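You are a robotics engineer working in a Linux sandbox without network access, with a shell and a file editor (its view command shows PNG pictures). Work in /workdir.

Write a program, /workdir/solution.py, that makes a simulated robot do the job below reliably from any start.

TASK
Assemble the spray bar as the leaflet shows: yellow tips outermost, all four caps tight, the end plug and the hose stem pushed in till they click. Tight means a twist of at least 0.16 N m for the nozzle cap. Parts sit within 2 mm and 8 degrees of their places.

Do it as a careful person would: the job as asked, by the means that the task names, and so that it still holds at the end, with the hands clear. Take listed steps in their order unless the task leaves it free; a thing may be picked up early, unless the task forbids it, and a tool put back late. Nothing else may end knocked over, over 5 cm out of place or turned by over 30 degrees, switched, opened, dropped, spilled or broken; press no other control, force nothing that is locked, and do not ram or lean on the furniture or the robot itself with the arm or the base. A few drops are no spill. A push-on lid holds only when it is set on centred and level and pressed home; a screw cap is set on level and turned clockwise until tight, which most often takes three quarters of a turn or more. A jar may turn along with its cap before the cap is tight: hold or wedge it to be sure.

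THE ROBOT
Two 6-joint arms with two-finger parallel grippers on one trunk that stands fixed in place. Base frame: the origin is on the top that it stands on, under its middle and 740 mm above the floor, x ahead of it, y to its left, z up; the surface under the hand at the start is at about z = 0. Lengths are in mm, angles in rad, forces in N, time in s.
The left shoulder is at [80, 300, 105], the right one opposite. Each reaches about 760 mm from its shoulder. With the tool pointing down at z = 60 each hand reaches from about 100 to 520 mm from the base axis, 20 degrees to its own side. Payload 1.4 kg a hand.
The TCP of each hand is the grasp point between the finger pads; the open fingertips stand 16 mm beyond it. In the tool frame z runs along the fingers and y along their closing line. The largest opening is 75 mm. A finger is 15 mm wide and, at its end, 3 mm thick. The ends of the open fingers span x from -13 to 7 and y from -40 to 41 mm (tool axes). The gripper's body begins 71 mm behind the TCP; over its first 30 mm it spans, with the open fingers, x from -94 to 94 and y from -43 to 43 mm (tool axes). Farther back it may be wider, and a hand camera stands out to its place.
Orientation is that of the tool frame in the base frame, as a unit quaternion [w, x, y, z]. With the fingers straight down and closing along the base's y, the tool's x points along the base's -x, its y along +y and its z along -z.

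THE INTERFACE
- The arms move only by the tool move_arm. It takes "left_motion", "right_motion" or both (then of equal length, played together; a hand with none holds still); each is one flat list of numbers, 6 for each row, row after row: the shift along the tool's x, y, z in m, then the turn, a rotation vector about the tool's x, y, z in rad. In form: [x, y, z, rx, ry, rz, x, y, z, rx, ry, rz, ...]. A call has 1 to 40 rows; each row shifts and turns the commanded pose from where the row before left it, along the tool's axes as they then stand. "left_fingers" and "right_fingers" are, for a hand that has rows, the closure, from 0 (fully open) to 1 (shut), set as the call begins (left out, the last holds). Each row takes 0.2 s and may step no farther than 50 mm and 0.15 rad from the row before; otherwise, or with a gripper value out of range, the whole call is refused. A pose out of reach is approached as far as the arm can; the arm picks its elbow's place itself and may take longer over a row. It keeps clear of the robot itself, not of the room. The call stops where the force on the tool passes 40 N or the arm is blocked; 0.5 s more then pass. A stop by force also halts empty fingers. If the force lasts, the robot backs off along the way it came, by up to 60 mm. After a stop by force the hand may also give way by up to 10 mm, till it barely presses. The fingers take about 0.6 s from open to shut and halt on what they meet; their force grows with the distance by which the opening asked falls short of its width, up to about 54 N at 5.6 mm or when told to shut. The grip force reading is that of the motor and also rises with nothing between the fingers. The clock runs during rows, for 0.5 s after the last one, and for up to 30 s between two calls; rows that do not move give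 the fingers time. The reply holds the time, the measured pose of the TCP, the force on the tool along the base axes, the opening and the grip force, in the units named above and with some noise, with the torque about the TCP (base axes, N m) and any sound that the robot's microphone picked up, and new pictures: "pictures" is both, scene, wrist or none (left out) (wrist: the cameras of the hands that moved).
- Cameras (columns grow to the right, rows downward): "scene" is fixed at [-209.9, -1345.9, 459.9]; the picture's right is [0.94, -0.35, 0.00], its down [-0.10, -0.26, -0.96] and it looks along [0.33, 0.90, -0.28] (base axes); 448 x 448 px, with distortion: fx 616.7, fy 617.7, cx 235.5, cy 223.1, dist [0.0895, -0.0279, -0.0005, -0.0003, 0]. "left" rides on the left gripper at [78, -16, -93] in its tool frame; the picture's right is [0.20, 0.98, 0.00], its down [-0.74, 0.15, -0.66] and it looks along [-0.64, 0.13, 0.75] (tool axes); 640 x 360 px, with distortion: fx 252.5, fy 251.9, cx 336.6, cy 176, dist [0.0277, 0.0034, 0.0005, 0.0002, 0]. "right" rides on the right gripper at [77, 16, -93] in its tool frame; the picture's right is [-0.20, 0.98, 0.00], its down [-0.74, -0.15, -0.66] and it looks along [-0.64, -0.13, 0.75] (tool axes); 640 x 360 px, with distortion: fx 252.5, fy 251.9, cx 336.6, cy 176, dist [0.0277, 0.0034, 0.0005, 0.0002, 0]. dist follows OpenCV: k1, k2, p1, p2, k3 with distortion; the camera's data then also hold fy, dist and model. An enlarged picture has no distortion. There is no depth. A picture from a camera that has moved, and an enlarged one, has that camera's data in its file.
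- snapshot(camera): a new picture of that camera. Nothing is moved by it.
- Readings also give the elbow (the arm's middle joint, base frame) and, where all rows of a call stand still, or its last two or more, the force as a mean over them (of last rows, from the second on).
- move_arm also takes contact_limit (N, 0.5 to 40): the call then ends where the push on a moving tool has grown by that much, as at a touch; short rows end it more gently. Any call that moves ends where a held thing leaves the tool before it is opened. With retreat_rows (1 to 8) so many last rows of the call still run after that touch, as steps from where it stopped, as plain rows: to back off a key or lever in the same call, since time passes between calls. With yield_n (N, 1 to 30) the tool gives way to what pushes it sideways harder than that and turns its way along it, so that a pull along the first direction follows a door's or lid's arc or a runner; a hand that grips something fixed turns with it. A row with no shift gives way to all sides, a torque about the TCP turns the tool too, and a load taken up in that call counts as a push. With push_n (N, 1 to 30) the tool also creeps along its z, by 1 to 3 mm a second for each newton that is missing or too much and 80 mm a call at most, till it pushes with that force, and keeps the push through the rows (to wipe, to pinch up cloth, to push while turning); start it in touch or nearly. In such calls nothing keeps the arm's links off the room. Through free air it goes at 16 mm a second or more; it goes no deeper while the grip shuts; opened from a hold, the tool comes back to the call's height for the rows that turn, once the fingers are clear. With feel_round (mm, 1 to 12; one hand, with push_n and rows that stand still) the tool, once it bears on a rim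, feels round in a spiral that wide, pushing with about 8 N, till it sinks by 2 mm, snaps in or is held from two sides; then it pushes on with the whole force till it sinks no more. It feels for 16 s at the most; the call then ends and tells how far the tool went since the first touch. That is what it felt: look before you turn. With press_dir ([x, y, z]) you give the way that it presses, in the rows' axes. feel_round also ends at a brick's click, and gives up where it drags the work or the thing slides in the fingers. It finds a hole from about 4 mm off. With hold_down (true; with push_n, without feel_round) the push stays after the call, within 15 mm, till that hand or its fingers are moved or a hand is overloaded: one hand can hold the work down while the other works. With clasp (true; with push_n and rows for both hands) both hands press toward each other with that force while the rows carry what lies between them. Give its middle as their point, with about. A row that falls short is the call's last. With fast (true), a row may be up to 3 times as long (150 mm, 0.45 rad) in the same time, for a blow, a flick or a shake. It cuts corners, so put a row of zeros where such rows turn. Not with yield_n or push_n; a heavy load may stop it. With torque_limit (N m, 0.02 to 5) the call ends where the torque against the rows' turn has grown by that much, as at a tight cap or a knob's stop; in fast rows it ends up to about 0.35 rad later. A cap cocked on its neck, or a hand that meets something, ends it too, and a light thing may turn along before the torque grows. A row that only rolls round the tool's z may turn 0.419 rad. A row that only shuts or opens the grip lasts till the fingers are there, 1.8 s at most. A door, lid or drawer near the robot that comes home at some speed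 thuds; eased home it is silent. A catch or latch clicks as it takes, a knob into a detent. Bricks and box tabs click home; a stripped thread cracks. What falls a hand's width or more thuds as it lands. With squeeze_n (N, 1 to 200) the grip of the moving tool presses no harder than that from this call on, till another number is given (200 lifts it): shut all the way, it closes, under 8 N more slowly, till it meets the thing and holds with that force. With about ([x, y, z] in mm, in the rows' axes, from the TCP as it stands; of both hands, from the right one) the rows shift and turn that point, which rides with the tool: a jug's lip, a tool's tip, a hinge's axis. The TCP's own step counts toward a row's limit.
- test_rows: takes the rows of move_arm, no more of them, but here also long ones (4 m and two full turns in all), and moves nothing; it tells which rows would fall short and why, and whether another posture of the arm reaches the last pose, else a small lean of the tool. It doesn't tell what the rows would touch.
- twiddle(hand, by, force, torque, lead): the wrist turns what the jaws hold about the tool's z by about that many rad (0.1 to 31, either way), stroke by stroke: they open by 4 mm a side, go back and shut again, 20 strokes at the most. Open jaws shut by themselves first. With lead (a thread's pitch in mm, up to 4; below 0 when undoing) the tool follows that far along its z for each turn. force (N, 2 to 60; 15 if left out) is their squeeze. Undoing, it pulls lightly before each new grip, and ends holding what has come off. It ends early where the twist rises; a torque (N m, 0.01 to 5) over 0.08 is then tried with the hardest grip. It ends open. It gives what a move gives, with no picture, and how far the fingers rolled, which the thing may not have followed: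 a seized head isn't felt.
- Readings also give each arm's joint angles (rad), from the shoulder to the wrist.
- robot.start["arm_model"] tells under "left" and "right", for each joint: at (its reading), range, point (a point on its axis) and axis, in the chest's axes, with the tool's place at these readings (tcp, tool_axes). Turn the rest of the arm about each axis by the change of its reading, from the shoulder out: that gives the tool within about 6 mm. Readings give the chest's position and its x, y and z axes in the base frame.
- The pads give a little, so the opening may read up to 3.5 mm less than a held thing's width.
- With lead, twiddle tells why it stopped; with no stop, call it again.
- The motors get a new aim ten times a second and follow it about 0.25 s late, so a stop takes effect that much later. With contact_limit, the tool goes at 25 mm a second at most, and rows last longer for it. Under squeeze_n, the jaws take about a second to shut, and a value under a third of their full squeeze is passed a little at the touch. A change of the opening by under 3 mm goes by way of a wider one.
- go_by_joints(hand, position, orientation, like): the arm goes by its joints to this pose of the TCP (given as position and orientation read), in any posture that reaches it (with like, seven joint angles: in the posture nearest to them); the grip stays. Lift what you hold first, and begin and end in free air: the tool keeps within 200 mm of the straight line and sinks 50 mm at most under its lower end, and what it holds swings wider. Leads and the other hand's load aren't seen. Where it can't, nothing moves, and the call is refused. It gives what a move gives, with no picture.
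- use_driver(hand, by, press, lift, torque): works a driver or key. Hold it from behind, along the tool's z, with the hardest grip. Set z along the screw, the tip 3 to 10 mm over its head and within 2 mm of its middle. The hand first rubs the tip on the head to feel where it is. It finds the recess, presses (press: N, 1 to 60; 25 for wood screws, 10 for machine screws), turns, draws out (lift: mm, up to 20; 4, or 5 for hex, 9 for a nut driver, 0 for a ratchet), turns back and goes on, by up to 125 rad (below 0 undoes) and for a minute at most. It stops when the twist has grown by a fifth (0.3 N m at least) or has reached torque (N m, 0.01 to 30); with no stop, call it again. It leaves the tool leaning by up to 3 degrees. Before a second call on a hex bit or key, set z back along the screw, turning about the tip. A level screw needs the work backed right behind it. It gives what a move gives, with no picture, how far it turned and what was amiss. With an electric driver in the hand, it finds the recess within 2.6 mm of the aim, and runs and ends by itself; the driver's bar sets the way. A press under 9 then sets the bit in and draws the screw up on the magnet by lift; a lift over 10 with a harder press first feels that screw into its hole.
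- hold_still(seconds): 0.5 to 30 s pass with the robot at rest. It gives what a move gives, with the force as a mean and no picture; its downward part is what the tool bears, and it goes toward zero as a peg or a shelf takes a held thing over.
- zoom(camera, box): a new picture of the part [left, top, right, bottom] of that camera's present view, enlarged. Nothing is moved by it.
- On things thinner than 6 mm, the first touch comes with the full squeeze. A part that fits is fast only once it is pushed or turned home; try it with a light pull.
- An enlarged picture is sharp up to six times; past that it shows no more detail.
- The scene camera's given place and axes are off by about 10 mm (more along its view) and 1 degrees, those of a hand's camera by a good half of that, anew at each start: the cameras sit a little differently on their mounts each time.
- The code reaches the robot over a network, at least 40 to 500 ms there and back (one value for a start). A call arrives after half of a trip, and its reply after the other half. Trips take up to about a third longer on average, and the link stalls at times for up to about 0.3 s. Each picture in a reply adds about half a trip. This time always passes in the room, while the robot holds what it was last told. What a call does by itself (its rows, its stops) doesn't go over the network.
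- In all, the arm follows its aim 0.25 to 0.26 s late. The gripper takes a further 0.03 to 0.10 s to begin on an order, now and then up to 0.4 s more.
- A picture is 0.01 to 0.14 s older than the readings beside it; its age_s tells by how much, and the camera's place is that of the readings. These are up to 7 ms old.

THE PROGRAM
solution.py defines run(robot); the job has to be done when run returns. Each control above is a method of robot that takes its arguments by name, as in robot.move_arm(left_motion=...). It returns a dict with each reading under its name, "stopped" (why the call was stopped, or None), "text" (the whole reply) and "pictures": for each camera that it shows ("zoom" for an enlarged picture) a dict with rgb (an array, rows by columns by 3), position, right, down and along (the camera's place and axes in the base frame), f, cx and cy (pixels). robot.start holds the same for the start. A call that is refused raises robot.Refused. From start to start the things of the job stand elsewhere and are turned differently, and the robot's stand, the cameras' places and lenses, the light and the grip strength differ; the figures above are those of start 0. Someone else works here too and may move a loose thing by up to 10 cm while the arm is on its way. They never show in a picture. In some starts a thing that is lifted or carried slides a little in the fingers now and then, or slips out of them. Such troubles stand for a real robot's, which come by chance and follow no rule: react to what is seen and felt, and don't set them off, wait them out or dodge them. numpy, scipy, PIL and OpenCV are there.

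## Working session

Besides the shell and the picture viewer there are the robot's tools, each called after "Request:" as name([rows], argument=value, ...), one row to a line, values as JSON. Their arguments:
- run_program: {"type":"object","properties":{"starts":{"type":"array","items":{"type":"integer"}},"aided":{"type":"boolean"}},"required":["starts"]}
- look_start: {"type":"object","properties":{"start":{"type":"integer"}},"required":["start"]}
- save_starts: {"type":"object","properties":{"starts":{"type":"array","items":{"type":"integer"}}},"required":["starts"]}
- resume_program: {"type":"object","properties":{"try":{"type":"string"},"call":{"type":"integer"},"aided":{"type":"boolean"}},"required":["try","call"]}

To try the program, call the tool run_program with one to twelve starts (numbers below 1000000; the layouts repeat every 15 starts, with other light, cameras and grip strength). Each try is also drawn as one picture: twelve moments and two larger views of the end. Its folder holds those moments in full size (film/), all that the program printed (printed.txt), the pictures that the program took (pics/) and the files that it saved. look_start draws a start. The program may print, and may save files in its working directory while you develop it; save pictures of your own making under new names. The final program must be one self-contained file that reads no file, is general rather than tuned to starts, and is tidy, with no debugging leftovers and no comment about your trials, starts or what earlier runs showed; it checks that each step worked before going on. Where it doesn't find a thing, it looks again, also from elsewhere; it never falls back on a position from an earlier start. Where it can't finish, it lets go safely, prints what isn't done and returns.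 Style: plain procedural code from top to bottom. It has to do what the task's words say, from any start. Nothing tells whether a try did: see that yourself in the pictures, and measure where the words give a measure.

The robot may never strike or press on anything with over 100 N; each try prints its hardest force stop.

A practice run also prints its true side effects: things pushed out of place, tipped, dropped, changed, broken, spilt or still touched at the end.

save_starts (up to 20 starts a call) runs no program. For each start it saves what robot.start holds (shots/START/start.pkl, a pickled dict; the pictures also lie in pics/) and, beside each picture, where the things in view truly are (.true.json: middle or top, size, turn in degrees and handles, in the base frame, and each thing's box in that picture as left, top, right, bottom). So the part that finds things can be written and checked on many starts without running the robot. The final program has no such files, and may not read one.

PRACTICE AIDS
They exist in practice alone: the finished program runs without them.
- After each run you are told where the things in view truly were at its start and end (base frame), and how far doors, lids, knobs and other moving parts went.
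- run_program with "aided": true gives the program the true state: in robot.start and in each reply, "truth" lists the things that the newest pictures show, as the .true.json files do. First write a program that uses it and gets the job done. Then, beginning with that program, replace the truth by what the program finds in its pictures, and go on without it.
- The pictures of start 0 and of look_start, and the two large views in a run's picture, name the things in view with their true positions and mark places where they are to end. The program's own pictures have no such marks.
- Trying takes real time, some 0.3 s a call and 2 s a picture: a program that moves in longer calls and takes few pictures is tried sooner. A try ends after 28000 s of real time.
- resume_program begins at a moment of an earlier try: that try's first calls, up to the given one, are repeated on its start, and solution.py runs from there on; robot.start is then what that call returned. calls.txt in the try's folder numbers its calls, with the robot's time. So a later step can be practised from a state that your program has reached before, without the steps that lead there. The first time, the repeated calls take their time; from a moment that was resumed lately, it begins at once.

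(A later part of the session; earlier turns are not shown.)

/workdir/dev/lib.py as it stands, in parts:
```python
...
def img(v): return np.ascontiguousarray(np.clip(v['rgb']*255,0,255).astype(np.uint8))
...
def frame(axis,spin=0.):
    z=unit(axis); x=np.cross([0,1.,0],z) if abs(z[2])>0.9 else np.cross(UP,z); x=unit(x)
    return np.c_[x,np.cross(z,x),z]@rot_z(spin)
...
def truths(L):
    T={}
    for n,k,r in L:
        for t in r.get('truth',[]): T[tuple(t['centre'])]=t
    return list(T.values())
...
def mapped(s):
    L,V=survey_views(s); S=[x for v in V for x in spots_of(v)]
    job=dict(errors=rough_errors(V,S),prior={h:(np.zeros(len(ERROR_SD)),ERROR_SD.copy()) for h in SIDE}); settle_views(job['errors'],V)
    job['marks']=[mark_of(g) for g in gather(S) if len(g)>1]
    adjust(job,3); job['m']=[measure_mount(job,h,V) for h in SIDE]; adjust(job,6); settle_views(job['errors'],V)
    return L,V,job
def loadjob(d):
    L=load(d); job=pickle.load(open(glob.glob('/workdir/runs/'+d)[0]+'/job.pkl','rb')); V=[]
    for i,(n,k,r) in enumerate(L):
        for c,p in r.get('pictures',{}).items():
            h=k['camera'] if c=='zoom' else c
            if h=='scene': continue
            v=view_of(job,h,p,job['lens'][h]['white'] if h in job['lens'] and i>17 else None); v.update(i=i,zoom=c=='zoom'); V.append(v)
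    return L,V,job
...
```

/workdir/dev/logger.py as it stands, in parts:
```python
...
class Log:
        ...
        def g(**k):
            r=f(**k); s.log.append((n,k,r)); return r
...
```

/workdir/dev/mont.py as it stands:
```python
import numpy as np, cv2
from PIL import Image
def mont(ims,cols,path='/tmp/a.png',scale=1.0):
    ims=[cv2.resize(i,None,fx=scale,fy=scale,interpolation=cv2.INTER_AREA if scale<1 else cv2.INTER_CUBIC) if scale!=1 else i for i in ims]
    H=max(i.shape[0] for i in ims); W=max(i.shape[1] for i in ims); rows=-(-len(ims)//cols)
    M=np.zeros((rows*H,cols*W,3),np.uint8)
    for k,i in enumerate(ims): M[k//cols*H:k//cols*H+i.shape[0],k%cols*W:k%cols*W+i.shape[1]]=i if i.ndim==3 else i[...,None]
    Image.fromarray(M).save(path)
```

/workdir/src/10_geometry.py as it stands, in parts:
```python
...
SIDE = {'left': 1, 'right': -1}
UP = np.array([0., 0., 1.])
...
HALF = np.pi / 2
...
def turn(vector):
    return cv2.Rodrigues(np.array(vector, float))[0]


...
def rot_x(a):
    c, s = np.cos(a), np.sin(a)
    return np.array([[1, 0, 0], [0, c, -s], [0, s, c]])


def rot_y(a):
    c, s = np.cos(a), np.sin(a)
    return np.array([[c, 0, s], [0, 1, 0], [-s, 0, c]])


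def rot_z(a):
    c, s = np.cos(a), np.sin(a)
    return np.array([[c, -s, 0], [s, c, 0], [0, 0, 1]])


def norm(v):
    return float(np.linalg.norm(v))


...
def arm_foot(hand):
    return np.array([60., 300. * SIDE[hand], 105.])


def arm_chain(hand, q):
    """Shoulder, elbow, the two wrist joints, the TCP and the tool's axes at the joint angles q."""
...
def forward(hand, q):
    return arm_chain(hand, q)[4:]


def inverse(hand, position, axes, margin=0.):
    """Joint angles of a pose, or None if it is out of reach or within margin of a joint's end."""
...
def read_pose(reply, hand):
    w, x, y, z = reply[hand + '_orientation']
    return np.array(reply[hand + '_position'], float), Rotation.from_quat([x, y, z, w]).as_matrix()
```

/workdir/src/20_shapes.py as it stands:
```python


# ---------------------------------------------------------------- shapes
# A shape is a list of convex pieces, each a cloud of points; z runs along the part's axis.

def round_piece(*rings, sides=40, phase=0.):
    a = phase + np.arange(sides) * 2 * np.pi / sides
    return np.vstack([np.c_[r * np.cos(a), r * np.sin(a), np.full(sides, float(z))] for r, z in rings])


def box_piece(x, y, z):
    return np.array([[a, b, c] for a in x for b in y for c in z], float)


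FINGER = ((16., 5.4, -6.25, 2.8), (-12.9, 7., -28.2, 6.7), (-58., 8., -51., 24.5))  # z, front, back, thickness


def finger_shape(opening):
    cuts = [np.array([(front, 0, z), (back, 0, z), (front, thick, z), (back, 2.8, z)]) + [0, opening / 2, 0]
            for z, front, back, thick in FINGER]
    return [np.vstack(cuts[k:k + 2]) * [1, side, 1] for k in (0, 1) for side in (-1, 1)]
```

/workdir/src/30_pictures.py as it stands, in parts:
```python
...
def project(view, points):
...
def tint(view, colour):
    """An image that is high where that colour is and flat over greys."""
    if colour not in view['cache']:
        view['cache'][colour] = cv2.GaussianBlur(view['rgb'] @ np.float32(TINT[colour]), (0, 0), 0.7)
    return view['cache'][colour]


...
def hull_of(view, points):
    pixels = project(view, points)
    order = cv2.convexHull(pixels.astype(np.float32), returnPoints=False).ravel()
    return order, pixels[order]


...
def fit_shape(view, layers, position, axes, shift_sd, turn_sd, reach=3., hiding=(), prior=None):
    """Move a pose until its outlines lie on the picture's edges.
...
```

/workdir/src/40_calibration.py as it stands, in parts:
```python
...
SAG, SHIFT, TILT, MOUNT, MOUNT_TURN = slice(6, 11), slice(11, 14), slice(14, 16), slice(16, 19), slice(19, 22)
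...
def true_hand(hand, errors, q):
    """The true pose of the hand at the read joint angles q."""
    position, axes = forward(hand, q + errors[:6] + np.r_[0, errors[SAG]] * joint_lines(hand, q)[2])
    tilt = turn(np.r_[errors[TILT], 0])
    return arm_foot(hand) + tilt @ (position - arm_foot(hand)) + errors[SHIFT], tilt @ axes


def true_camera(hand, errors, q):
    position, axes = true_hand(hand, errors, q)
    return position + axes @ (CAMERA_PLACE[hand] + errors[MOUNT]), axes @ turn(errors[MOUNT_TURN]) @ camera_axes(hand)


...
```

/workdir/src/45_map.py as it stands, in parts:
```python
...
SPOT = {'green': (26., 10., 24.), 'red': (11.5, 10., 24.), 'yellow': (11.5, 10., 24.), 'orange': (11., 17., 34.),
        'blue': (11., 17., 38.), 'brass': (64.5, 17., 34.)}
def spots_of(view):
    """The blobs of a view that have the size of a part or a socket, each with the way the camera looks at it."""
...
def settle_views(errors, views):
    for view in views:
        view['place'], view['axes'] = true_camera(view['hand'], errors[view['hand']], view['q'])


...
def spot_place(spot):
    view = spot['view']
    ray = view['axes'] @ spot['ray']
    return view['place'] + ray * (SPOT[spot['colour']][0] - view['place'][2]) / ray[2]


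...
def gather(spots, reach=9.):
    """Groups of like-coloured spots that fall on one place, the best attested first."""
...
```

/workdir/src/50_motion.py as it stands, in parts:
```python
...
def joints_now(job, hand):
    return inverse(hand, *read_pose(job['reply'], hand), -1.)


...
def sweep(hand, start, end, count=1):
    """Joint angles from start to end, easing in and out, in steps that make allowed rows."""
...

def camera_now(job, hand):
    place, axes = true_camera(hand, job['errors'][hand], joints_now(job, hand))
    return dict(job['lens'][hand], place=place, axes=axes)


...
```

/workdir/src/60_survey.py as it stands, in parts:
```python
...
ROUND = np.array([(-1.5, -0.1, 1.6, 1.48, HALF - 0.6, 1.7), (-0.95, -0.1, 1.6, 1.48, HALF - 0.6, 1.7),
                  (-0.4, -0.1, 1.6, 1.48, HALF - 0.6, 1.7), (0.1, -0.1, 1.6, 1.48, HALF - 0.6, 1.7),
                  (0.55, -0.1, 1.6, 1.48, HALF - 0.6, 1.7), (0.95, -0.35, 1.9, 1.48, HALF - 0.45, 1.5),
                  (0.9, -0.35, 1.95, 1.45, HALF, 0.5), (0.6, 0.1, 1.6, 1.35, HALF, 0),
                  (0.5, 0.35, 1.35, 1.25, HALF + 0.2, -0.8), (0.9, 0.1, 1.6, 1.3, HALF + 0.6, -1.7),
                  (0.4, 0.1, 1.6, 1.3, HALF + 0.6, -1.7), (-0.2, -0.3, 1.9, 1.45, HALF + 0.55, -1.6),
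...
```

View /tmp/m.png

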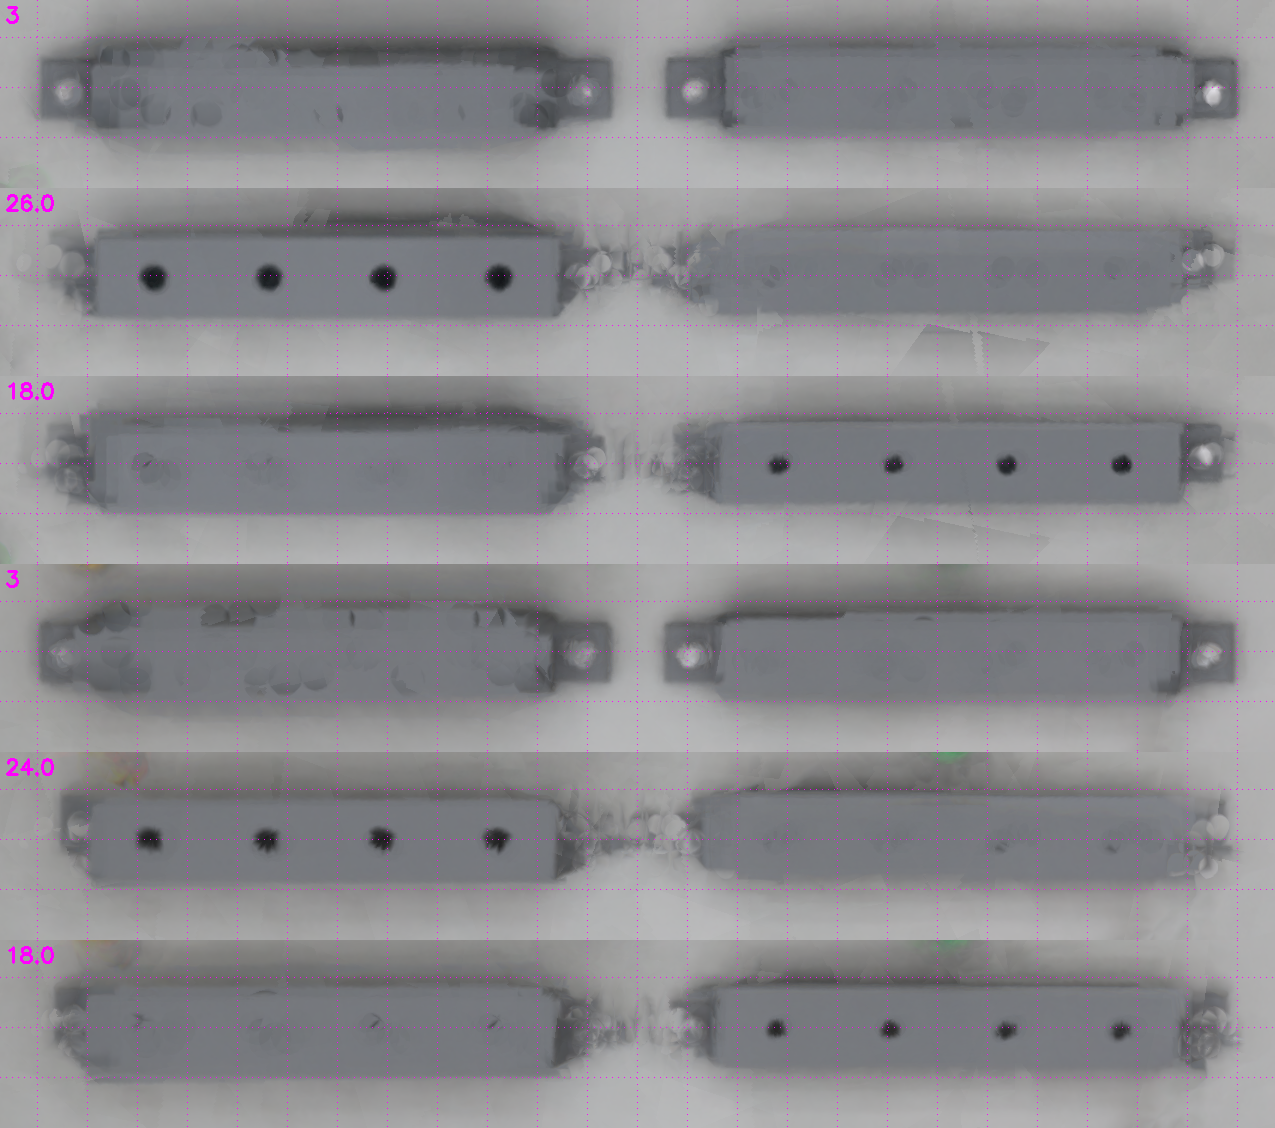

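```bash
cd /workdir && cat > /tmp/a.py <<'E'
exec(open('/workdir/dev/lib.py').read())
L,V,job=loadjob('009_start7'); Z=[v for v in V if v['zoom']][11:27]
lay=[([round_piece((11,0),(11.55,-.55),(11.55,-8)),round_piece((11.35,-8),(11.35,-20))],'brass',-17,1)]
for v in Z:
    f=fit_shape(v,lay,np.array([331.3,-176.4,76.5]),np.eye(3),[5,5,5],1e-4,3.); g=fit_shape(v,lay,np.array([331.3,-176.4,76.5]),np.eye(3),[5,5,.001],1e-4,3.)
    r=L[v['i']-1][2]; qt=inverse('right',*read_pose(r,'right'),-1); c,A=true_camera('right',job['errors']['right'],qt)
    P=c+A@(v['axes'].T@(g['position']-v['place'])); P=c+(P-c)*(76.5-c[2])/(P-c)[2]
    print(v['i'],f['position'],'zfix',g['position'][:2],'by tool reading',P[:2],'%.2f'%f['match'],np.degrees(v['q']-qt), np.sqrt(np.linalg.eigvalsh(np.linalg.inv(f['info']))))
# commanded vs measured per joint
for h in SIDE:
    p,R=read_pose(L[0][2],h); last=inverse(h,p,R,-1); lastm=last; out=[]
    for n,k,r in L[1:]:
        if n=='move_arm' and h+'_motion' in k:
            q0=inverse(h,p,R,-1)
            for row in np.array(k[h+'_motion']).reshape(-1,6): p=p+R@row[:3]*1000; R=R@turn(row[3:])
            qc=inverse(h,p,R,-1); qm=inverse(h,*read_pose(r,h),-1); out.append(np.r_[np.degrees(qc-q0),np.degrees(qm-qc),read_pose(r,h)[0]-p])
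    out=np.array(out)
    if h=='right': print(out[17:62:2].round(2))
E
time python /tmp/a.py
```

```text
58 [ 331.53 -176.54   76.29] zfix [ 331.34 -176.57] by tool reading [ 332.19 -176.37] 0.98 [ 0.05 -0.25  0.3  -0.14 -0.   -0.13] [0.02 0.02 0.41]
60 [ 331.66 -176.34   76.21] zfix [ 331.4  -176.39] by tool reading [ 332.24 -176.04] 0.98 [ 0.01 -0.23  0.33 -0.18  0.01 -0.05] [0.02 0.02 0.42]
62 [ 331.31 -176.35   76.42] zfix [ 331.24 -176.37] by tool reading [ 332.35 -176.16] 0.98 [ 0.01 -0.37  0.39 -0.14 -0.09 -0.12] [0.02 0.02 0.42]
64 [ 331.34 -176.4    76.46] zfix [ 331.3 -176.4] by tool reading [ 332.46 -176.18] 0.98 [ 0.01 -0.38  0.42 -0.17 -0.09 -0.11] [0.02 0.02 0.43]
66 [ 331.18 -176.26   76.57] zfix [ 331.24 -176.25] by tool reading [ 332.41 -176.03] 0.96 [ 0.01 -0.38  0.42 -0.17 -0.09 -0.12] [0.02 0.02 0.42]
68 [ 331.39 -175.94   76.32] zfix [ 331.22 -175.97] by tool reading [ 332.41 -175.93] 0.98 [ 0.05 -0.35  0.46 -0.27 -0.06 -0.12] [0.02 0.02 0.41]
70 [ 331.1  -175.68   76.53] zfix [ 331.13 -175.68] by tool reading [ 332.31 -175.53] 0.98 [ 0.   -0.24  0.33 -0.15 -0.1  -0.11] [0.02 0.02 0.41]
72 [ 330.92 -175.22   76.39] zfix [ 330.82 -175.24] by tool reading [ 331.85 -174.75] 0.98 [-0.09 -0.21  0.29 -0.09 -0.14 -0.13] [0.02 0.02 0.41]
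74 [ 330.98 -175.05   76.24] zfix [ 330.75 -175.08] by tool reading [ 331.77 -174.52] 0.98 [-0.03 -0.19  0.27 -0.07 -0.05 -0.2 ] [0.02 0.02 0.41]
76 [ 331.17 -175.53   76.27] zfix [ 330.97 -175.56] by tool reading [ 332.01 -175.05] 0.98 [-0.02 -0.17  0.25 -0.06 -0.03 -0.12] [0.02 0.02 0.41]
78 [ 331.15 -175.65   76.38] zfix [ 331.04 -175.67] by tool reading [ 332.23 -175.23] 0.98 [ 0.04 -0.3   0.36 -0.12  0.02 -0.11] [0.02 0.02 0.42]
80 [ 331.46 -176.11   76.39] zfix [ 331.36 -176.13] by tool reading [ 332.53 -176.03] 0.98 [ 0.03 -0.18  0.25 -0.05 -0.09 -0.14] [0.02 0.02 0.41]
82 [ 331.26 -176.26   76.15] zfix [ 330.92 -176.32] by tool reading [ 332.3  -176.02] 0.98 [-0.02 -0.2   0.31 -0.1  -0.1  -0.07] [0.02 0.02 0.39]
84 [ 330.88 -175.93   76.05] zfix [ 330.41 -176.02] by tool reading [ 331.78 -175.78] 0.98 [ 0.05 -0.24  0.36 -0.18 -0.   -0.07] [0.02 0.02 0.37]
86 [ 331.42 -175.88   76.3 ] zfix [ 331.22 -175.92] by tool reading [ 332.1  -175.72] 0.98 [ 0.   -0.11  0.19 -0.06 -0.06 -0.11] [0.02 0.02 0.39]
88 [ 331.49 -176.6    76.35] zfix [ 331.35 -176.63] by tool reading [ 332.3  -176.21] 0.98 [-0.02 -0.16  0.2  -0.01 -0.06 -0.17] [0.02 0.02 0.41]
[[ -1.22  15.04  -5.23   7.29  -2.7   -0.85   0.15  -0.27   0.1    0.08   0.24   0.21  -0.91  -0.11   0.88]
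 [ -0.8   14.87   0.71   0.99  -2.22  -0.1    0.09  -0.54   0.43  -0.13   0.41  -0.07  -0.96  -1.25   0.76]
 [  8.78   6.09   7.51  -7.25  16.01   5.9   -0.25  -0.39   0.04   0.13  -0.06  -0.26  -0.03  -1.43   1.75]
 [-13.27  -0.05  14.71 -16.19 -23.08 -13.32  -0.13  -0.08  -0.31   0.36   0.24   0.18   0.51  -1.28   1.66]
 [  3.3  -12.2   30.74 -29.97   4.64   0.84  -0.02   0.49  -0.24   0.28   0.02   0.09   0.08  -0.09  -1.42]
 [ -3.78  38.61 -32.01  22.84  -4.06  -3.09   0.36  -0.8    0.71  -0.32   0.36   0.51  -2.06   0.87   1.81]
 [  5.67   0.57  11.26 -11.3   17.05   4.84   0.3   -0.24   0.26  -0.11   0.18   0.37  -1.21   0.78  -0.06]
 [-10.53   2.89  18.41 -15.17  -6.13 -12.3    0.28  -0.08  -0.11  -0.2    0.46   0.27   0.94   0.03   0.35]
 [ 14.11 -14.74   1.13 -13.59   4.4  -68.25   0.13   0.22   0.38  -0.09   0.36   0.58  -0.65  -0.18  -3.07]
 [  4.87 -13.66   3.22  -4.96   6.04   3.46   0.04   0.01   0.29   0.04   0.14   0.06  -1.05  -0.54  -1.77]
 [  3.55  17.41 -37.06  29.33 -10.02  -9.98   0.31  -0.14   0.34  -0.29   0.66   0.32  -0.08  -0.07  -0.79]
 [  0.     0.     0.     0.     0.     0.     0.33  -0.22   0.28  -0.45   0.38   0.4    0.18   1.18  -0.09]
 [  0.     0.     0.     0.     0.     0.     0.32  -0.2    0.26  -0.45   0.37   0.39   0.28   1.18  -0.09]
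 [ -0.07   0.2   -0.22   0.02  -0.02  -0.07   0.22  -0.07   0.3   -0.35   0.41   0.41   0.08   0.34  -0.93]
 [ -0.07   0.2   -0.23   0.03  -0.02  -0.07   0.39  -0.06   0.45  -0.38   0.54   0.57  -0.72   0.78  -1.72]
 [  0.07  -0.2    0.23  -0.03   0.02   0.07   0.26   0.32  -0.02  -0.29   0.51   0.44   1.18   0.85  -1.43]
 [  0.17   0.08  -0.1    0.01   0.04   0.17   0.13   0.28   0.06  -0.33   0.46   0.21   1.31   0.08  -1.62]
 [  0.17   0.08  -0.1    0.02   0.04   0.17   0.01   0.1    0.32  -0.44   0.32   0.1    0.78  -0.52  -1.89]
 [ -0.17  -0.08   0.1   -0.01  -0.04  -0.17   0.17   0.3    0.08  -0.29   0.34   0.37   0.81   0.58  -1.83]
 [  0.03   0.2    2.05  -2.25   0.01   0.03   0.2    0.08   0.05  -0.12   0.48   0.27   0.34   0.02  -0.61]
 [ -0.03  -0.28  -1.97   2.25  -0.01  -0.02   0.25   0.01   0.64  -0.53   0.46   0.33  -0.68  -0.01  -2.91]
 [  1.15 -14.96   2.33  -4.75   2.44   0.55  -0.05   0.15   0.25   0.11   0.03  -0.16  -0.7   -0.88  -2.38]]
real	0m2.326s
user	0m1.740s
sys	0m0.360s
```

```bash
cd /workdir && cat >> src/20_shapes.py <<'E'


def hexagon(low, high):
    return round_piece((10.9, low), (11.45, low + 0.5), (11.45, high - 0.5), (10.9, high), sides=6, phase=HALF)


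# Each part's origin is the middle of the end that goes in first.
FILTER_BODY = round_piece((4.3, 0), (5.15, 0.9), (5.15, 23))
FILTER_RING = round_piece((8.4, 23), (8.75, 23.4), (8.75, 29.6), (8.4, 30))
SHAPE = {
    'filter': [FILTER_BODY, FILTER_RING],
    'tip': [round_piece((2.6, 0), (3.45, 0.85), (3.45, 6)), round_piece((8.4, 6), (8.75, 6.4), (8.75, 8.4), (8.4, 8.8)),
            round_piece((6, 8.8), (6, 19.7), (4.7, 21))],
    'cap': [round_piece((14.6, 0), (15, 0.4), (15, 21.4), (14.4, 22)), box_piece((14, 21), (-2, 2), (3, 19)),
            box_piece((-21, -14), (-2, 2), (3, 19))],
    'plug': [round_piece((3.9, 0), (5, 1.1), (5, 13)), hexagon(13, 33)],
    'stem': [round_piece((4.9, 0), (6, 1.1), (6, 13)), hexagon(13, 33), round_piece((5.2, 33), (5.5, 44), (4.5, 51))]}
SOCKET = [round_piece((11, 0), (11.55, -0.55), (11.55, -8)), round_piece((11.35, -8), (11.35, -24))]
PORT = [round_piece((11.2, 0), (11.2, -5))]
CAP_HOLE = [round_piece((6.7, 22), (6.7, 21.9))]
KIND = {'green': 'filter', 'red': 'tip', 'yellow': 'tip', 'black': 'cap', 'orange': 'plug', 'blue': 'stem'}
LENGTH = {'filter': 30., 'tip': 21., 'cap': 22., 'plug': 33., 'stem': 51.}
LYING_TILT = {'filter': 1.41, 'tip': 1.82, 'cap': HALF, 'plug': HALF, 'stem': HALF}

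# The bar's frame: the origin on the table under its middle, y toward the orange end.
SOCKET_PLACES = np.array([[0., y, 76.5] for y in (-117, -39, 39, 117)])
PORT_PLACES = {'blue': np.array([0., -165.5, 40.]), 'orange': np.array([0., 165.5, 40.])}


def layers_of(colour):
    """The outlines that a part of that colour is known by."""
    if colour == 'green':
        return [([FILTER_RING], 'green', 0, 30)]
    if colour == 'black':
        return [(SHAPE['cap'], 'black', 0, 22), (CAP_HOLE, 'black', 0, 22)]
    return [(SHAPE[KIND[colour]], colour, 0, 51)]


def placed(shape, position, axes):
    return [piece @ axes.T + position for piece in shape]


def middle_of(part):
    return part['position'] + part['axes'][:, 2] * LENGTH[part['kind']] / 2
E
cat > src/55_room.py <<'E'


# ---------------------------------------------------------------- keeping clear
# A solid is a box whose edges along z are rounded: middle, axes, half sizes, radius.

def block(origin, axes, x, y, z, radius=1.):
    low, high = np.array([x, y, z], float).T
    return origin + axes @ (low + high) / 2, axes, (high - low) / 2 - [radius, radius, 0], radius


def post(origin, axes, radius, low, high):
    return block(origin, axes, (-radius, radius), (-radius, radius), (low, high), radius)


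def fixed_solids(job):
    """The table, the robot's pole and feet, the bar with its racks, and the leaflet."""
    zero, square = np.zeros(3), np.eye(3)
    solids = [block(zero, square, (-900, 900), (-1500, 1500), (-200, 0)), post(zero, square, 48, 0, 900)]
    for hand in SIDE:
        foot = (arm_foot(hand) + job['errors'][hand][SHIFT]) * [1, 1, 0]
        solids += [block(foot, square, (-37, 37), (-101, 101), (-50, 4)), post(foot, square, 46, 0, 140)]
    bar = job['bar']
    solids += [block(*bar, (-31, 31), (-124, 124), (-50, 7)), block(*bar, (-12.5, 12.5), (-150, 150), (27.5, 52.5))]
    solids.append(post(bar[0] + 40 * UP, bar[1] @ rot_x(HALF), 11.2, -165.5, 165.5))
    solids += [post(bar[0] + bar[1] @ place, square, 12, -24, 0) for place in SOCKET_PLACES]
    for side, height in ((1, 28), (-1, 16)):
        solids += [block(*bar, (-22, 22), (78 * side - 6, 78 * side + 6), (0, 59)),
                   block(*bar, (-136, -104), (125 * side - 92, 125 * side + 92), (-50, height)),
                   block(*bar, (-132, -108), (125 * side - 114, 125 * side + 114), (-50, 5))]
    return solids + [block(*job['leaflet'], (-4, 150), (-216, 216), (-20, 335))]


def part_solids(part):
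    solids = []
    for piece in SHAPE[part['kind']]:
        low, high = piece.min(0), piece.max(0)
        radius = np.linalg.norm(piece[:, :2], axis=1).max()
        solids.append(block(part['position'], part['axes'], *zip(low, high)) if len(piece) == 8
                      else post(part['position'], part['axes'], radius, low[2], high[2]))
    return solids


def room(job, without=None):
    """All solids but those of one part, as arrays."""
    solids = fixed_solids(job) + [s for part in job['parts'] if part is not without for s in part_solids(part)]
    return [np.array(column) for column in zip(*solids)]


def distances(solids, points):
    middle, axes, half, radius = solids
    over = np.abs((points[None] - middle[:, None]) @ axes) - half[:, None]
    flat = np.hypot(np.maximum(over[..., 0], 0), np.maximum(over[..., 1], 0)) - radius[:, None]
    return np.hypot(np.maximum(flat, 0), np.maximum(over[..., 2], 0)) + np.minimum(np.maximum(flat, over[..., 2]), 0)


def clearance(solids, balls):
    """The least gap between the solids and these balls (x, y, z, radius)."""
    middle = balls[:, :3].mean(0)
    span = (np.linalg.norm(balls[:, :3] - middle, axis=1) + balls[:, 3]).max()
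    near = distances(solids, middle[None])[:, 0] < span + 40
    return min(40., (distances([column[near] for column in solids], balls[:, :3]) - balls[:, 3]).min(initial=40.))


def finger_balls():
    balls = []
    for z in (16, 12, 7, 1, -6, -13, -23, -34, -46, -58):
        front, thick = (np.interp(-z, [-cut[0] for cut in FINGER], [cut[k] for cut in FINGER]) for k in (1, 3))
        back = np.interp(-z, (-16, 12.9, 71), (-6.3, -30, -92))
        spare = max(0., -z) / 12
        for x in np.linspace(back, front, int((front - back) / (4 + 2 * spare)) + 2):
            balls += [(x, 0, z, spare), (x, np.interp(x, (back, front), (min(thick, 8), thick)), z, spare)]
    return np.array(balls)


FINGER_BALLS = finger_balls()
BODY_BALLS = np.array([(x, y, -80, 24) for x in (-76, -40, -4) for y in (-42, 0, 42)]
                      + [(-44, 0, -120, 38), (-44, 0, -166, 40), (20, 0, -112, 18), (52, 0, -112, 18)], float)


def hand_balls(hand, opening, held=None):
    """The hand, and what it holds, as balls in the tool's frame."""
    finger = FINGER_BALLS + [0, opening / 2, 0, 0]
    balls = [finger, finger * [1, -1, 1, 1], BODY_BALLS, [(86, -16 * SIDE[hand], -102, 27)]]
    if held:
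        steps = np.arange(4, LENGTH[held['kind']], 7)[:, None]
        position, axes = held['in hand']
        balls.append(np.c_[position + steps * axes[:, 2], np.full(len(steps), 21. if held['kind'] == 'cap' else 11.)])
    return np.vstack(balls)


def arm_clearance(job, solids, hand, q, balls):
    """The least gap round an arm at the joint angles q."""
    errors = job['errors'][hand]
    position, axes = true_hand(hand, errors, q)
    _, elbow, wrist, neck, _, _ = arm_chain(hand, q + errors[:6])
    across = rot_z(q[0]) @ rot_y(q[1] + q[2] + q[3])[:, 0]
    links = np.array([neck - 70 * across, neck + 70 * across * 0, wrist, (2 * wrist + elbow) / 3, (wrist + 2 * elbow) / 3])
    return clearance(solids, np.vstack([np.c_[balls[:, :3] @ axes.T + position, balls[:, 3]],
                                        np.c_[links + errors[SHIFT], np.full(len(links), 42.)]]))


# Shoulder, elbow and wrist angles that carry the hand high over the table.
DETOURS = ((0.2, 1.35, 1.45), (-0.3, 1.7, 1.45), (-0.9, 2.3, 1.45), (0.4, 1.0, 1.2))


def way_clearance(job, solids, hand, stops, balls):
    path = [q for a, b in zip(stops, stops[1:]) for q in np.linspace(a, b, int(np.abs(b - a).max() / 0.04) + 2)[1:]]
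    return min(arm_clearance(job, solids, hand, q, balls) for q in path)


def way_to(job, hand, goal, opening):
    """Joint angles that lead to the goal clear of everything, directly or else over the top."""
    held, start = job['held'][hand], joints_now(job, hand)
    solids, balls = room(job, held), hand_balls(hand, opening, held)
    wanted = min(22., min(arm_clearance(job, solids, hand, q, balls) for q in (start, goal)) - 2)
    ways = [[start, goal]]
    for detour in DETOURS:
        first, last = (np.r_[q[0], detour, HALF, q[5]] for q in (start, goal))
        ways += [[start, (first + last) / 2, goal], [start, last, goal], [start, first, goal], [start, first, last, goal]]
    best = (-np.inf, None)
    for stops in ways:
        best = max(best, (way_clearance(job, solids, hand, stops, balls), stops), key=lambda pair: pair[0])
        if best[0] >= wanted:
            break
    stops = best[1]
    return [start] + [q for a, b in zip(stops, stops[1:]) for q in sweep(hand, a, b)[1:]]
E
sed -i 's/links = np.array(\[neck - 70 \* across, neck + 70 \* across \* 0, wrist/links = np.array([neck - 70 * across, neck, wrist/' src/55_room.py
cat > src/62_find.py <<'E'


def table_picture(views, grid):
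    """The brightness at a grid of points: the median over the views that look down on them past the fingers."""
    layers = []
    for view in views:
        pixels, rays = project(view, grid), grid - view['place']
        x, y = pixels.astype(np.float32).transpose(2, 0, 1)
        grey = cv2.remap(-tint(view, 'black'), x, y, cv2.INTER_LINEAR)
        free = cv2.remap(view['free'], x, y, cv2.INTER_NEAREST) > 0
        steep = -rays[..., 2] > 0.6 * np.linalg.norm(rays, axis=2)
        layers.append(np.where(free & steep & (rays @ view['axes'][:, 2] > 30), grey, np.float32(9)))
    layers = np.sort(layers, axis=0)
    count = (layers < 9).sum(0)
    return np.where(count > 0, np.take_along_axis(layers, count[None] // 2, 0)[0], 0.6).astype(np.float32)


def table_grid(middle, half, step, z):
    x, y = np.meshgrid(*(np.arange(m - h, m + h, step) for m, h in zip(middle, half)), indexing='ij')
    return np.dstack([x, y, np.full(x.shape, float(z))])


def find_bar(job):
    """The bar's frame, from four brass landmarks in a row, or None."""
    brass = [mark['position'] for mark in job['marks'] if mark['colour'] == 'brass' and abs(mark['position'][2] - 64) < 12]
    for a in brass:
        for b in brass:
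            if b[1] > a[1] and abs(norm(b - a) - 234) < 8:
                row = [min(brass, key=lambda p: norm(p - a - (b - a) * k / 3)) for k in range(4)]
                if np.abs(np.linalg.norm(np.diff(row, axis=0), axis=1) - 78).max() < 6:
                    along = 3 * (row[3] - row[0]) + row[2] - row[1]
                    return np.mean(row, 0) * [1, 1, 0], rot_z(np.arctan2(-along[0], along[1]))
    return None


def find_leaflet(job, views):
    """The frame of the leaning leaflet: the middle of its white lower edge, z up its face."""
    grid = table_grid(job['bar'][0] + [190, 0, 0], (160, 460), 2., 0)
    picture, best = table_picture(views, grid), (-np.inf,)
    centre = np.array(picture.shape[::-1]) / 2
    for angle in np.arange(-20., 20.1, 0.5):
        warp = cv2.getRotationMatrix2D(centre.tolist(), angle, 1)
        level = cv2.warpAffine(picture, warp, picture.shape[::-1], borderMode=cv2.BORDER_REPLICATE)
        step = np.clip(level[5:] + level[4:-1] - level[1:-4] - level[:-5], -0.3, 0.3)
        score = cv2.blur(step, (210, 1), borderType=cv2.BORDER_CONSTANT)
        row, column = np.unravel_index(score.argmax(), score.shape)
        best = max(best, (score.max(), angle, tuple(cv2.invertAffineTransform(warp) @ [column, row + 2., 1.])))
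    return grid[0, 0] + 2 * np.array([best[2][1], best[2][0], 0]), rot_z(-np.radians(best[1])) @ rot_y(0.6)


def within_station(job, point):
    local = (point - job['bar'][0]) @ job['bar'][1]
    return abs(local[1]) < 560 and -420 < local[0] < 320 and -8 < local[2] < 50


def hits(solids, start, end):
    """Whether the line between two points runs through a solid."""
    return distances(solids, np.linspace(start, end, int(norm(end - start) / 6) + 2)).min() < 0


def coloured_parts(job, views):
    """Colour, place and number of sightings of the coloured parts on the table."""
    solids = [np.array(column) for column in zip(*fixed_solids(job)[-1:], *(
        post(job['bar'][0] + job['bar'][1] @ place, np.eye(3), 18, -14, 26) for place in [*SOCKET_PLACES, *PORT_PLACES.values()]))]
    spots = [spot for view in views for spot in spots_of(view)
             if spot['colour'] != 'brass' and not hits(solids, view['place'], spot_place(spot))]
    found = []
    for group in gather(spots, 16.) if spots else []:
        normal, pull = np.diag([0, 0, 0.02]), 0.02 * SPOT[group[0]['colour']][0] * UP
        for spot in group:
            ray = spot['view']['axes'] @ spot['ray']
            across = np.eye(3) - np.outer(ray, ray)
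            normal, pull = normal + across, pull + across @ spot['view']['place']
        place = np.linalg.solve(normal, pull)
        if within_station(job, place) and all(norm(place - other) > 16 for colour, other, _ in found if colour == group[0]['colour']):
            found.append((group[0]['colour'], place, len(group)))
    return found


def dark_parts(job, views, middle, half):
    """The same for the caps, which show as dark patches away from the fixed things."""
    grid = table_grid(middle, half, 2., 16)
    picture = table_picture(views, grid)
    around = cv2.medianBlur(np.uint8(np.clip(cv2.dilate(picture, np.ones((9, 9))), 0.4, 0.7) * 255), 41) / 255
    dark = np.float32(np.clip((0.75 - picture / around) / 0.2, 0, 1))
    solids = [np.array(column) for column in zip(*fixed_solids(job)[1:])]
    radius = np.hypot(*np.mgrid[-15:16, -15:16]) * 2
    core, rim = (cv2.filter2D(dark, -1, np.float32(ring / ring.sum())) for ring in (radius < 13, (radius > 22) & (radius < 29)))
    score, found = core - rim, []
    for row, column in np.argwhere((score > 0.3) & (core > 0.85) & (score == cv2.dilate(score, np.ones((13, 13))))):
        place = grid[row, column] - 5 * UP
        if within_station(job, place) and distances(solids, place + np.outer([1, 8], UP)).min() > 4:
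            found.append(('black', place, 10 * score[row, column]))
    return sorted(found, key=lambda cap: -cap[2])
E
python - <<'E'
s=open('/workdir/src/50_motion.py').read()
s=s.replace("""def camera_now(job, hand):""","""def mask_fingers(job, view, opening):
    \"\"\"Note where in a wide view the hand itself is not in the way.\"\"\"
    position, axes = true_hand(view['hand'], job['errors'][view['hand']], view['q'])
    view['free'] = np.pad(np.ones((356, 636), np.uint8), 2)
    for piece in placed(finger_shape(opening) + [box_piece((-100, 12), (-75, 75), (-72, -52))], position, axes):
        hull = np.int32(hull_of(view, piece)[1])
        cv2.polylines(cv2.fillConvexPoly(view['free'], hull, 0), [hull], True, 0, 8)


def camera_now(job, hand):""")
open('/workdir/src/50_motion.py','w').write(s)
E
cat > /tmp/a.py <<'E'
exec(open('/workdir/dev/lib.py').read())
ims=[]
for s in range(15):
    L,V,job=mapped(s); t0=time.time()
    for v in V: mask_fingers(job,v,75.)
    job['bar']=find_bar(job); job['leaflet']=find_leaflet(job,V); t1=time.time()
    C=coloured_parts(job,V); D=dark_parts(job,V,job['bar'][0]+[-60,0,0],(360,580)); t2=time.time()
    T=truths(L); lf=[t for t in T if t['name']=='spray bar leaflet'][0]; X=np.array([t['centre'] for t in T]); off=np.array([job['bar'][0][0]-340,0,0])
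    caps=np.array([t['centre'] for t in T if t['name']=='nozzle cap'])+off
    print(s,'%.1f %.1f'%(t1-t0,t2-t1),'leaflet',(job['leaflet'][0]-lf['centre']-off)[:2].round(),round(np.degrees(np.arctan2(job['leaflet'][1][1,0],job['leaflet'][1][0,0]))-90-lf['yaw']),len(C),[(c[0],c[1].round().tolist(),c[2]) for c in C if c[2]<3 or np.linalg.norm(X+off-c[1],axis=1).min()>15],
       'caps',[(round(float(d[2]),1),round(np.linalg.norm(caps-d[1],axis=1).min())) for d in D])
    if s in (0,2,11):
        ims.append(np.uint8(np.clip(table_picture(V,table_grid(job['bar'][0]+[-60,0,0],(360,580),2.,16)),0,1)*255)[::-1,::-1])
        im=img(V[3]); im[V[3]['free']==0]//=2; ims.append(im)
mont(ims,2,'/tmp/m.png',1)
E
time python /tmp/a.py
```

```text
0 0.7 1.6 leaflet [-94.   1.] 0 10 [] caps [(9.9, 4), (9.5, 2), (9.5, 1), (8.3, 159), (7.9, 3), (7.7, 155), (7.3, 140), (6.9, 134), (6.7, 152), (6.4, 90), (6.0, 67), (5.8, 251), (5.7, 138), (5.6, 101), (4.6, 219)]
1 0.6 1.6 leaflet [-94.   1.] 0 9 [('yellow', [196.0, -637.0, 11.0], 2)] caps [(10.0, 4), (9.9, 3), (9.6, 3), (8.4, 4), (7.1, 139), (7.1, 117), (6.8, 268), (6.8, 74), (6.3, 235), (5.7, 350), (5.5, 393), (5.5, 323), (5.3, 387)]
2 0.6 1.7 leaflet [-95.  -5.] 0 10 [] caps [(10.0, 1), (9.8, 3), (9.5, 5), (8.8, 4), (7.8, 90), (7.4, 56), (7.1, 62), (7.0, 359), (6.7, 364), (6.7, 93), (6.3, 47), (5.8, 85), (5.6, 128), (5.5, 529), (5.2, 124), (5.0, 518)]
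3 0.6 1.5 leaflet [-95.  -2.] 0 10 [('yellow', [138.0, -395.0, 13.0], 2)] caps [(9.9, 4), (9.8, 1), (9.8, 2), (7.8, 124), (7.7, 3), (7.3, 78), (6.8, 161), (6.8, 121), (6.2, 263), (5.9, 289), (5.7, 257), (5.7, 258), (5.6, 410), (5.4, 50), (5.2, 366), (4.8, 272), (4.5, 34), (3.7, 257), (3.1, 226)]
4 0.6 1.8 leaflet [-93.  -5.] 0 10 [] caps [(9.9, 2), (9.9, 2), (9.8, 3), (9.8, 1), (8.3, 144), (7.0, 191), (5.9, 216), (5.7, 217), (5.7, 261), (5.2, 224), (5.0, 208), (5.0, 171), (4.9, 237), (3.3, 159)]
5 0.7 1.6 leaflet [-93.   1.] 1 10 [] caps [(9.8, 2), (9.7, 4), (9.7, 4), (9.4, 4), (7.7, 172), (7.4, 119), (7.4, 136), (6.9, 389), (6.9, 130), (6.5, 121), (5.8, 338), (5.7, 295), (5.7, 242), (5.6, 379), (5.6, 189), (5.4, 145), (5.3, 207), (4.9, 383), (3.9, 180), (3.4, 392)]
6 0.8 1.9 leaflet [-93.   7.] 0 10 [] caps [(9.9, 4), (9.7, 7), (9.3, 1), (8.9, 4), (8.1, 127), (7.4, 180), (7.1, 183), (6.5, 195), (5.9, 59), (5.8, 88), (5.7, 234), (5.4, 269), (5.3, 233), (5.0, 237), (4.1, 173)]
7 0.9 2.1 leaflet [-95.   4.] 0 10 [] caps [(10.0, 3), (9.9, 5), (9.6, 1), (9.5, 2), (7.8, 206), (7.5, 183), (7.3, 277), (6.6, 168), (6.5, 163), (5.9, 433), (5.7, 389), (5.2, 197), (4.7, 239), (3.7, 212)]
8 0.9 2.1 leaflet [-93.  12.] 0 9 [] caps [(10.0, 2), (10.0, 2), (9.6, 4), (8.8, 149), (7.4, 98), (6.9, 180), (6.3, 194), (6.3, 145), (5.8, 332), (5.6, 306), (5.3, 75), (5.2, 64), (3.5, 337)]
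9 0.8 2.0 leaflet [-94.  -8.] 0 9 [] caps [(9.9, 1), (9.9, 3), (9.8, 3), (9.3, 3), (8.5, 244), (6.7, 218), (6.6, 213), (6.3, 180), (6.1, 194), (5.7, 194), (5.5, 135), (5.2, 129), (5.2, 99), (5.0, 225), (4.8, 198), (4.6, 171), (4.0, 124), (3.7, 176), (3.4, 168)]
10 0.9 2.2 leaflet [-93.  -0.] 0 10 [] caps [(10.0, 1), (9.9, 2), (9.5, 2), (9.4, 5), (8.7, 121), (7.1, 129), (7.1, 143), (5.8, 208), (5.8, 250), (5.7, 289), (5.6, 159), (5.6, 293), (5.3, 252), (5.3, 247), (5.1, 226), (5.0, 119)]
11 0.8 2.0 leaflet [-93. -14.] 0 10 [('green', [29.0, 582.0, 28.0], 2)] caps [(9.8, 3), (9.6, 4), (9.4, 5), (9.2, 3), (8.1, 92), (7.4, 222), (7.1, 324), (6.9, 139), (6.4, 328), (5.8, 245), (5.7, 108), (5.4, 241), (5.0, 118), (4.3, 178), (3.7, 239)]
12 0.9 2.2 leaflet [-94. -12.] 0 10 [] caps [(10.0, 7), (9.9, 5), (9.8, 10), (9.6, 7), (8.2, 144), (7.6, 135), (6.6, 120), (5.6, 116), (5.5, 121), (5.4, 281), (5.3, 277), (5.2, 392), (5.1, 351), (5.1, 338), (4.9, 344), (4.9, 352), (4.8, 341)]
13 0.9 2.0 leaflet [-95.   9.] 0 10 [] caps [(9.9, 4), (9.9, 3), (9.9, 2), (9.7, 3), (7.9, 100), (7.7, 130), (7.3, 152), (7.3, 208), (6.5, 248), (6.5, 278), (5.8, 369), (5.7, 292), (5.4, 172), (5.3, 256), (5.3, 155), (5.3, 336), (4.5, 419), (4.1, 240), (3.6, 408)]
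14 0.9 2.1 leaflet [-94.   1.] 0 10 [] caps [(10.0, 2), (9.8, 2), (9.8, 6), (9.7, 2), (8.5, 164), (8.0, 133), (7.0, 214), (6.7, 172), (6.4, 263), (6.3, 286), (6.2, 196), (5.2, 125), (4.8, 156), (4.2, 289), (3.8, 319)]
real	1m24.226s
user	1m24.244s
sys	0m5.061s
```

View /tmp/m.png

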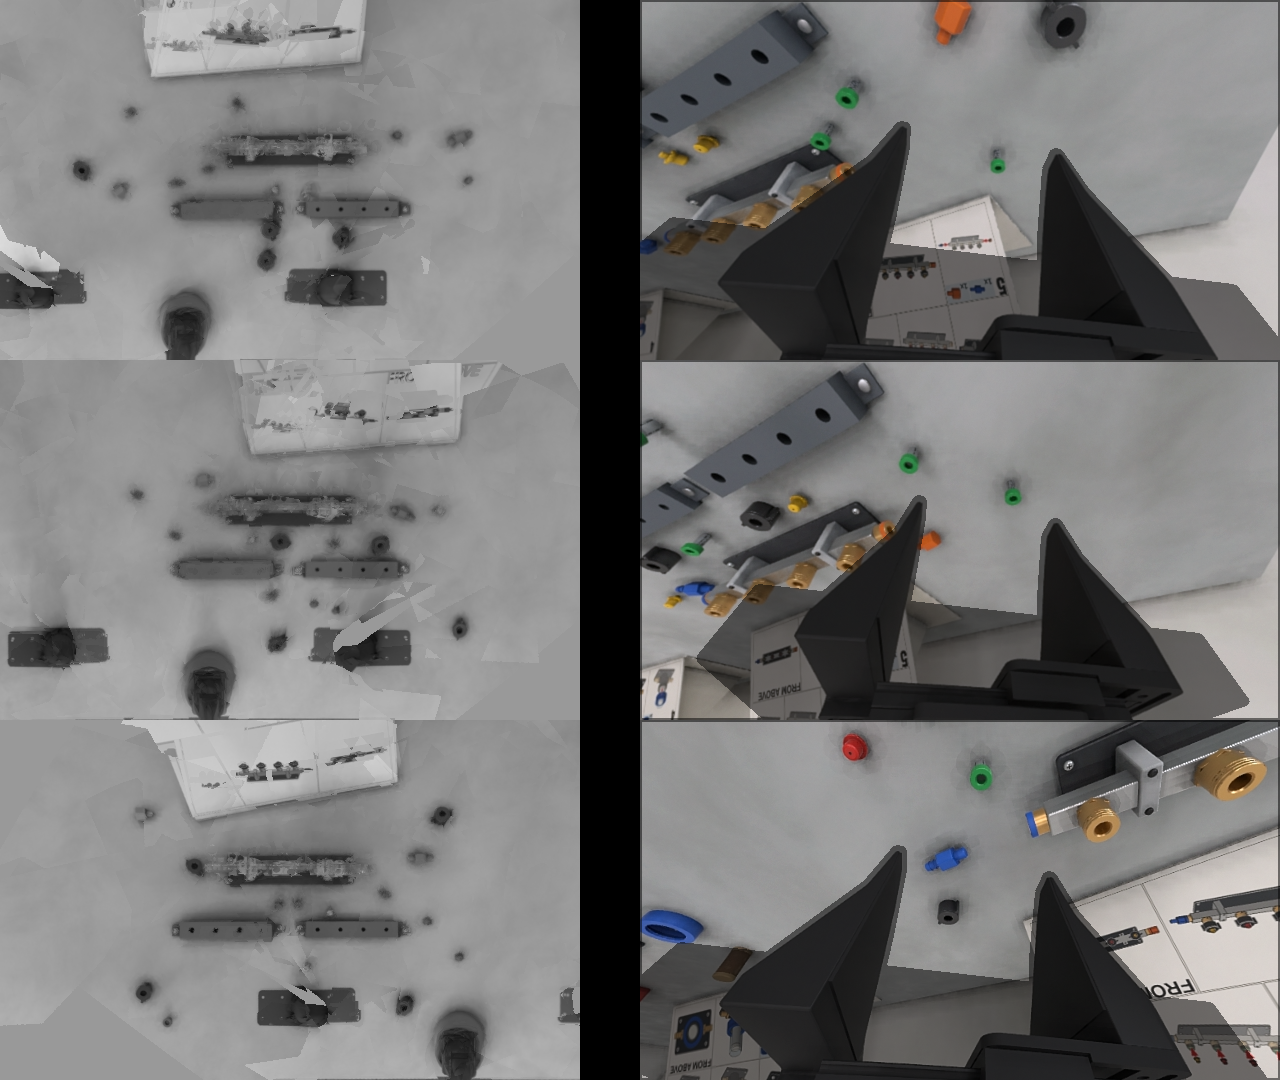

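```bash
cd /workdir && cat > /tmp/a.py <<'E'
exec(open('/workdir/dev/lib.py').read())
L,V,job=mapped(3); lens={k:V[0][k] for k in ('f','centre','dist','rgb')}
job['errors']={h:np.zeros(22) for h in SIDE}; job['parts']=[]; job['bar']=(np.array([340.,0,0]),np.eye(3))
G=table_grid((265,0),(305,730),10.,12); P=G.reshape(-1,3)
def cover(h,q):
    v=dict(lens,hand=h,q=q); settle_views(job['errors'],[v]); mask_fingers(job,v,75.); fr=cv2.erode(v['free'],np.ones((25,25)),borderValue=0)
    u=project(v,P); d=P-v['place']; n=np.linalg.norm(d,axis=1)
    ok=(cv2.remap(fr,*u.reshape(*G.shape[:2],2).astype(np.float32).transpose(2,0,1),cv2.INTER_NEAREST).ravel()>0)&(-d[:,2]>0.62*n)&(d@v['axes'][:,2]>30)&(n<520)
    sh,el,wr,ne,_,_=arm_chain(h,q); B=np.vstack([np.linspace(arm_foot(h)*[1,1,0],sh,4),np.linspace(sh,el,8),np.linspace(el,wr,6),np.linspace([0,0,0],[0,0,200],5)])
    for b in B:
        t=np.clip(((b-v['place'])@d.T)/n**2,0,1); ok&=np.linalg.norm(v['place']+d*t[:,None]-b,axis=1)>48
    return ok
def both(q): c=cover('right',q).reshape(G.shape[:2]); return c.astype(int)+c[:,::-1]
valid=(np.hypot(G[...,0],G[...,1])>70)&~((abs(G[...,0]-60)<50)&(abs(abs(G[...,1])-300)<115))
C=sum(both(q) for q in ROUND); C0=C.copy()
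rng=np.random.default_rng(0); cand=[]
S=[np.array(c) for c in zip(*(fixed_solids(dict(job,leaflet=(np.array([470,0,0.]),rot_y(.6))))[:6]+[block(np.array([470,0,0.]),rot_y(.6),(-4,150),(-900,900),(-20,335)),block(np.zeros(3),np.eye(3),(320,360),(-900,900),(0,100))]))]
hb=hand_balls('right',75.)
while len(cand)<700:
    q=np.array([rng.uniform(-1.9,0.9),rng.uniform(-0.7,0.4),rng.uniform(1.1,2.3),rng.uniform(1.2,1.48),HALF+rng.uniform(-0.7,0.7),rng.uniform(-1.8,1.8)]).round(2)
    if forward('right',q)[0][2]>160 and arm_clearance(job,S,'right',q,hb)>=40: cand.append((q,both(q)))
f=lambda C:(np.exp(-0.8*C)*valid).sum()
print('now',f(C),[(C[valid]<k).mean().round(3) for k in (1,2,3,4)])
R=[(q,both(q)) for q in ROUND]
for i in range(3):
    q,c=min(cand,key=lambda x:f(C+x[1])); C=C+c; R.append((q,c)); print(q,forward('right',q)[0],f(C),[(C[valid]<k).mean().round(3) for k in (1,2,3,4)])
for i in range(2):
    k=min(range(len(R)),key=lambda k:f(C-R[k][1])); C=C-R[k][1]; print('drop',R.pop(k)[0],f(C),[(C[valid]<k).mean().round(3) for k in (1,2,3,4)])
mont([cv2.resize(cv2.applyColorMap(np.uint8(np.minimum(c,8)*31*valid),cv2.COLORMAP_JET)[::-1,::-1,::-1],None,fx=6,fy=6,interpolation=cv2.INTER_NEAREST) for c in (C0,C)],1,'/tmp/m.png',1)
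E
time python /tmp/a.py
```

```text
now 1429.52174444409 [np.float64(0.057), np.float64(0.154), np.float64(0.389), np.float64(0.564)]
[-1.41 -0.13  1.36  1.38  1.3   1.79] [ 195.64 -599.94  318.12] 1006.4394962828605 [np.float64(0.006), np.float64(0.097), np.float64(0.346), np.float64(0.511)]
[-1.57 -0.23  1.69  1.42  1.43  1.23] [ 124.59 -542.62  220.12] 784.5598473737837 [np.float64(0.002), np.float64(0.042), np.float64(0.262), np.float64(0.485)]
[-0.94 -0.22  1.58  1.21  1.21  1.6 ] [ 321.28 -488.44  293.3 ] 624.610870600271 [np.float64(0.002), np.float64(0.035), np.float64(0.157), np.float64(0.406)]
drop [0.6  0.1  1.6  1.35 1.57 0.  ] 638.6439023583837 [np.float64(0.002), np.float64(0.035), np.float64(0.157), np.float64(0.418)]
drop [ 0.5   0.35  1.35  1.25  1.77 -0.8 ] 667.6225440256673 [np.float64(0.002), np.float64(0.038), np.float64(0.163), np.float64(0.434)]
real	0m21.600s
user	0m21.316s
sys	0m0.530s
```

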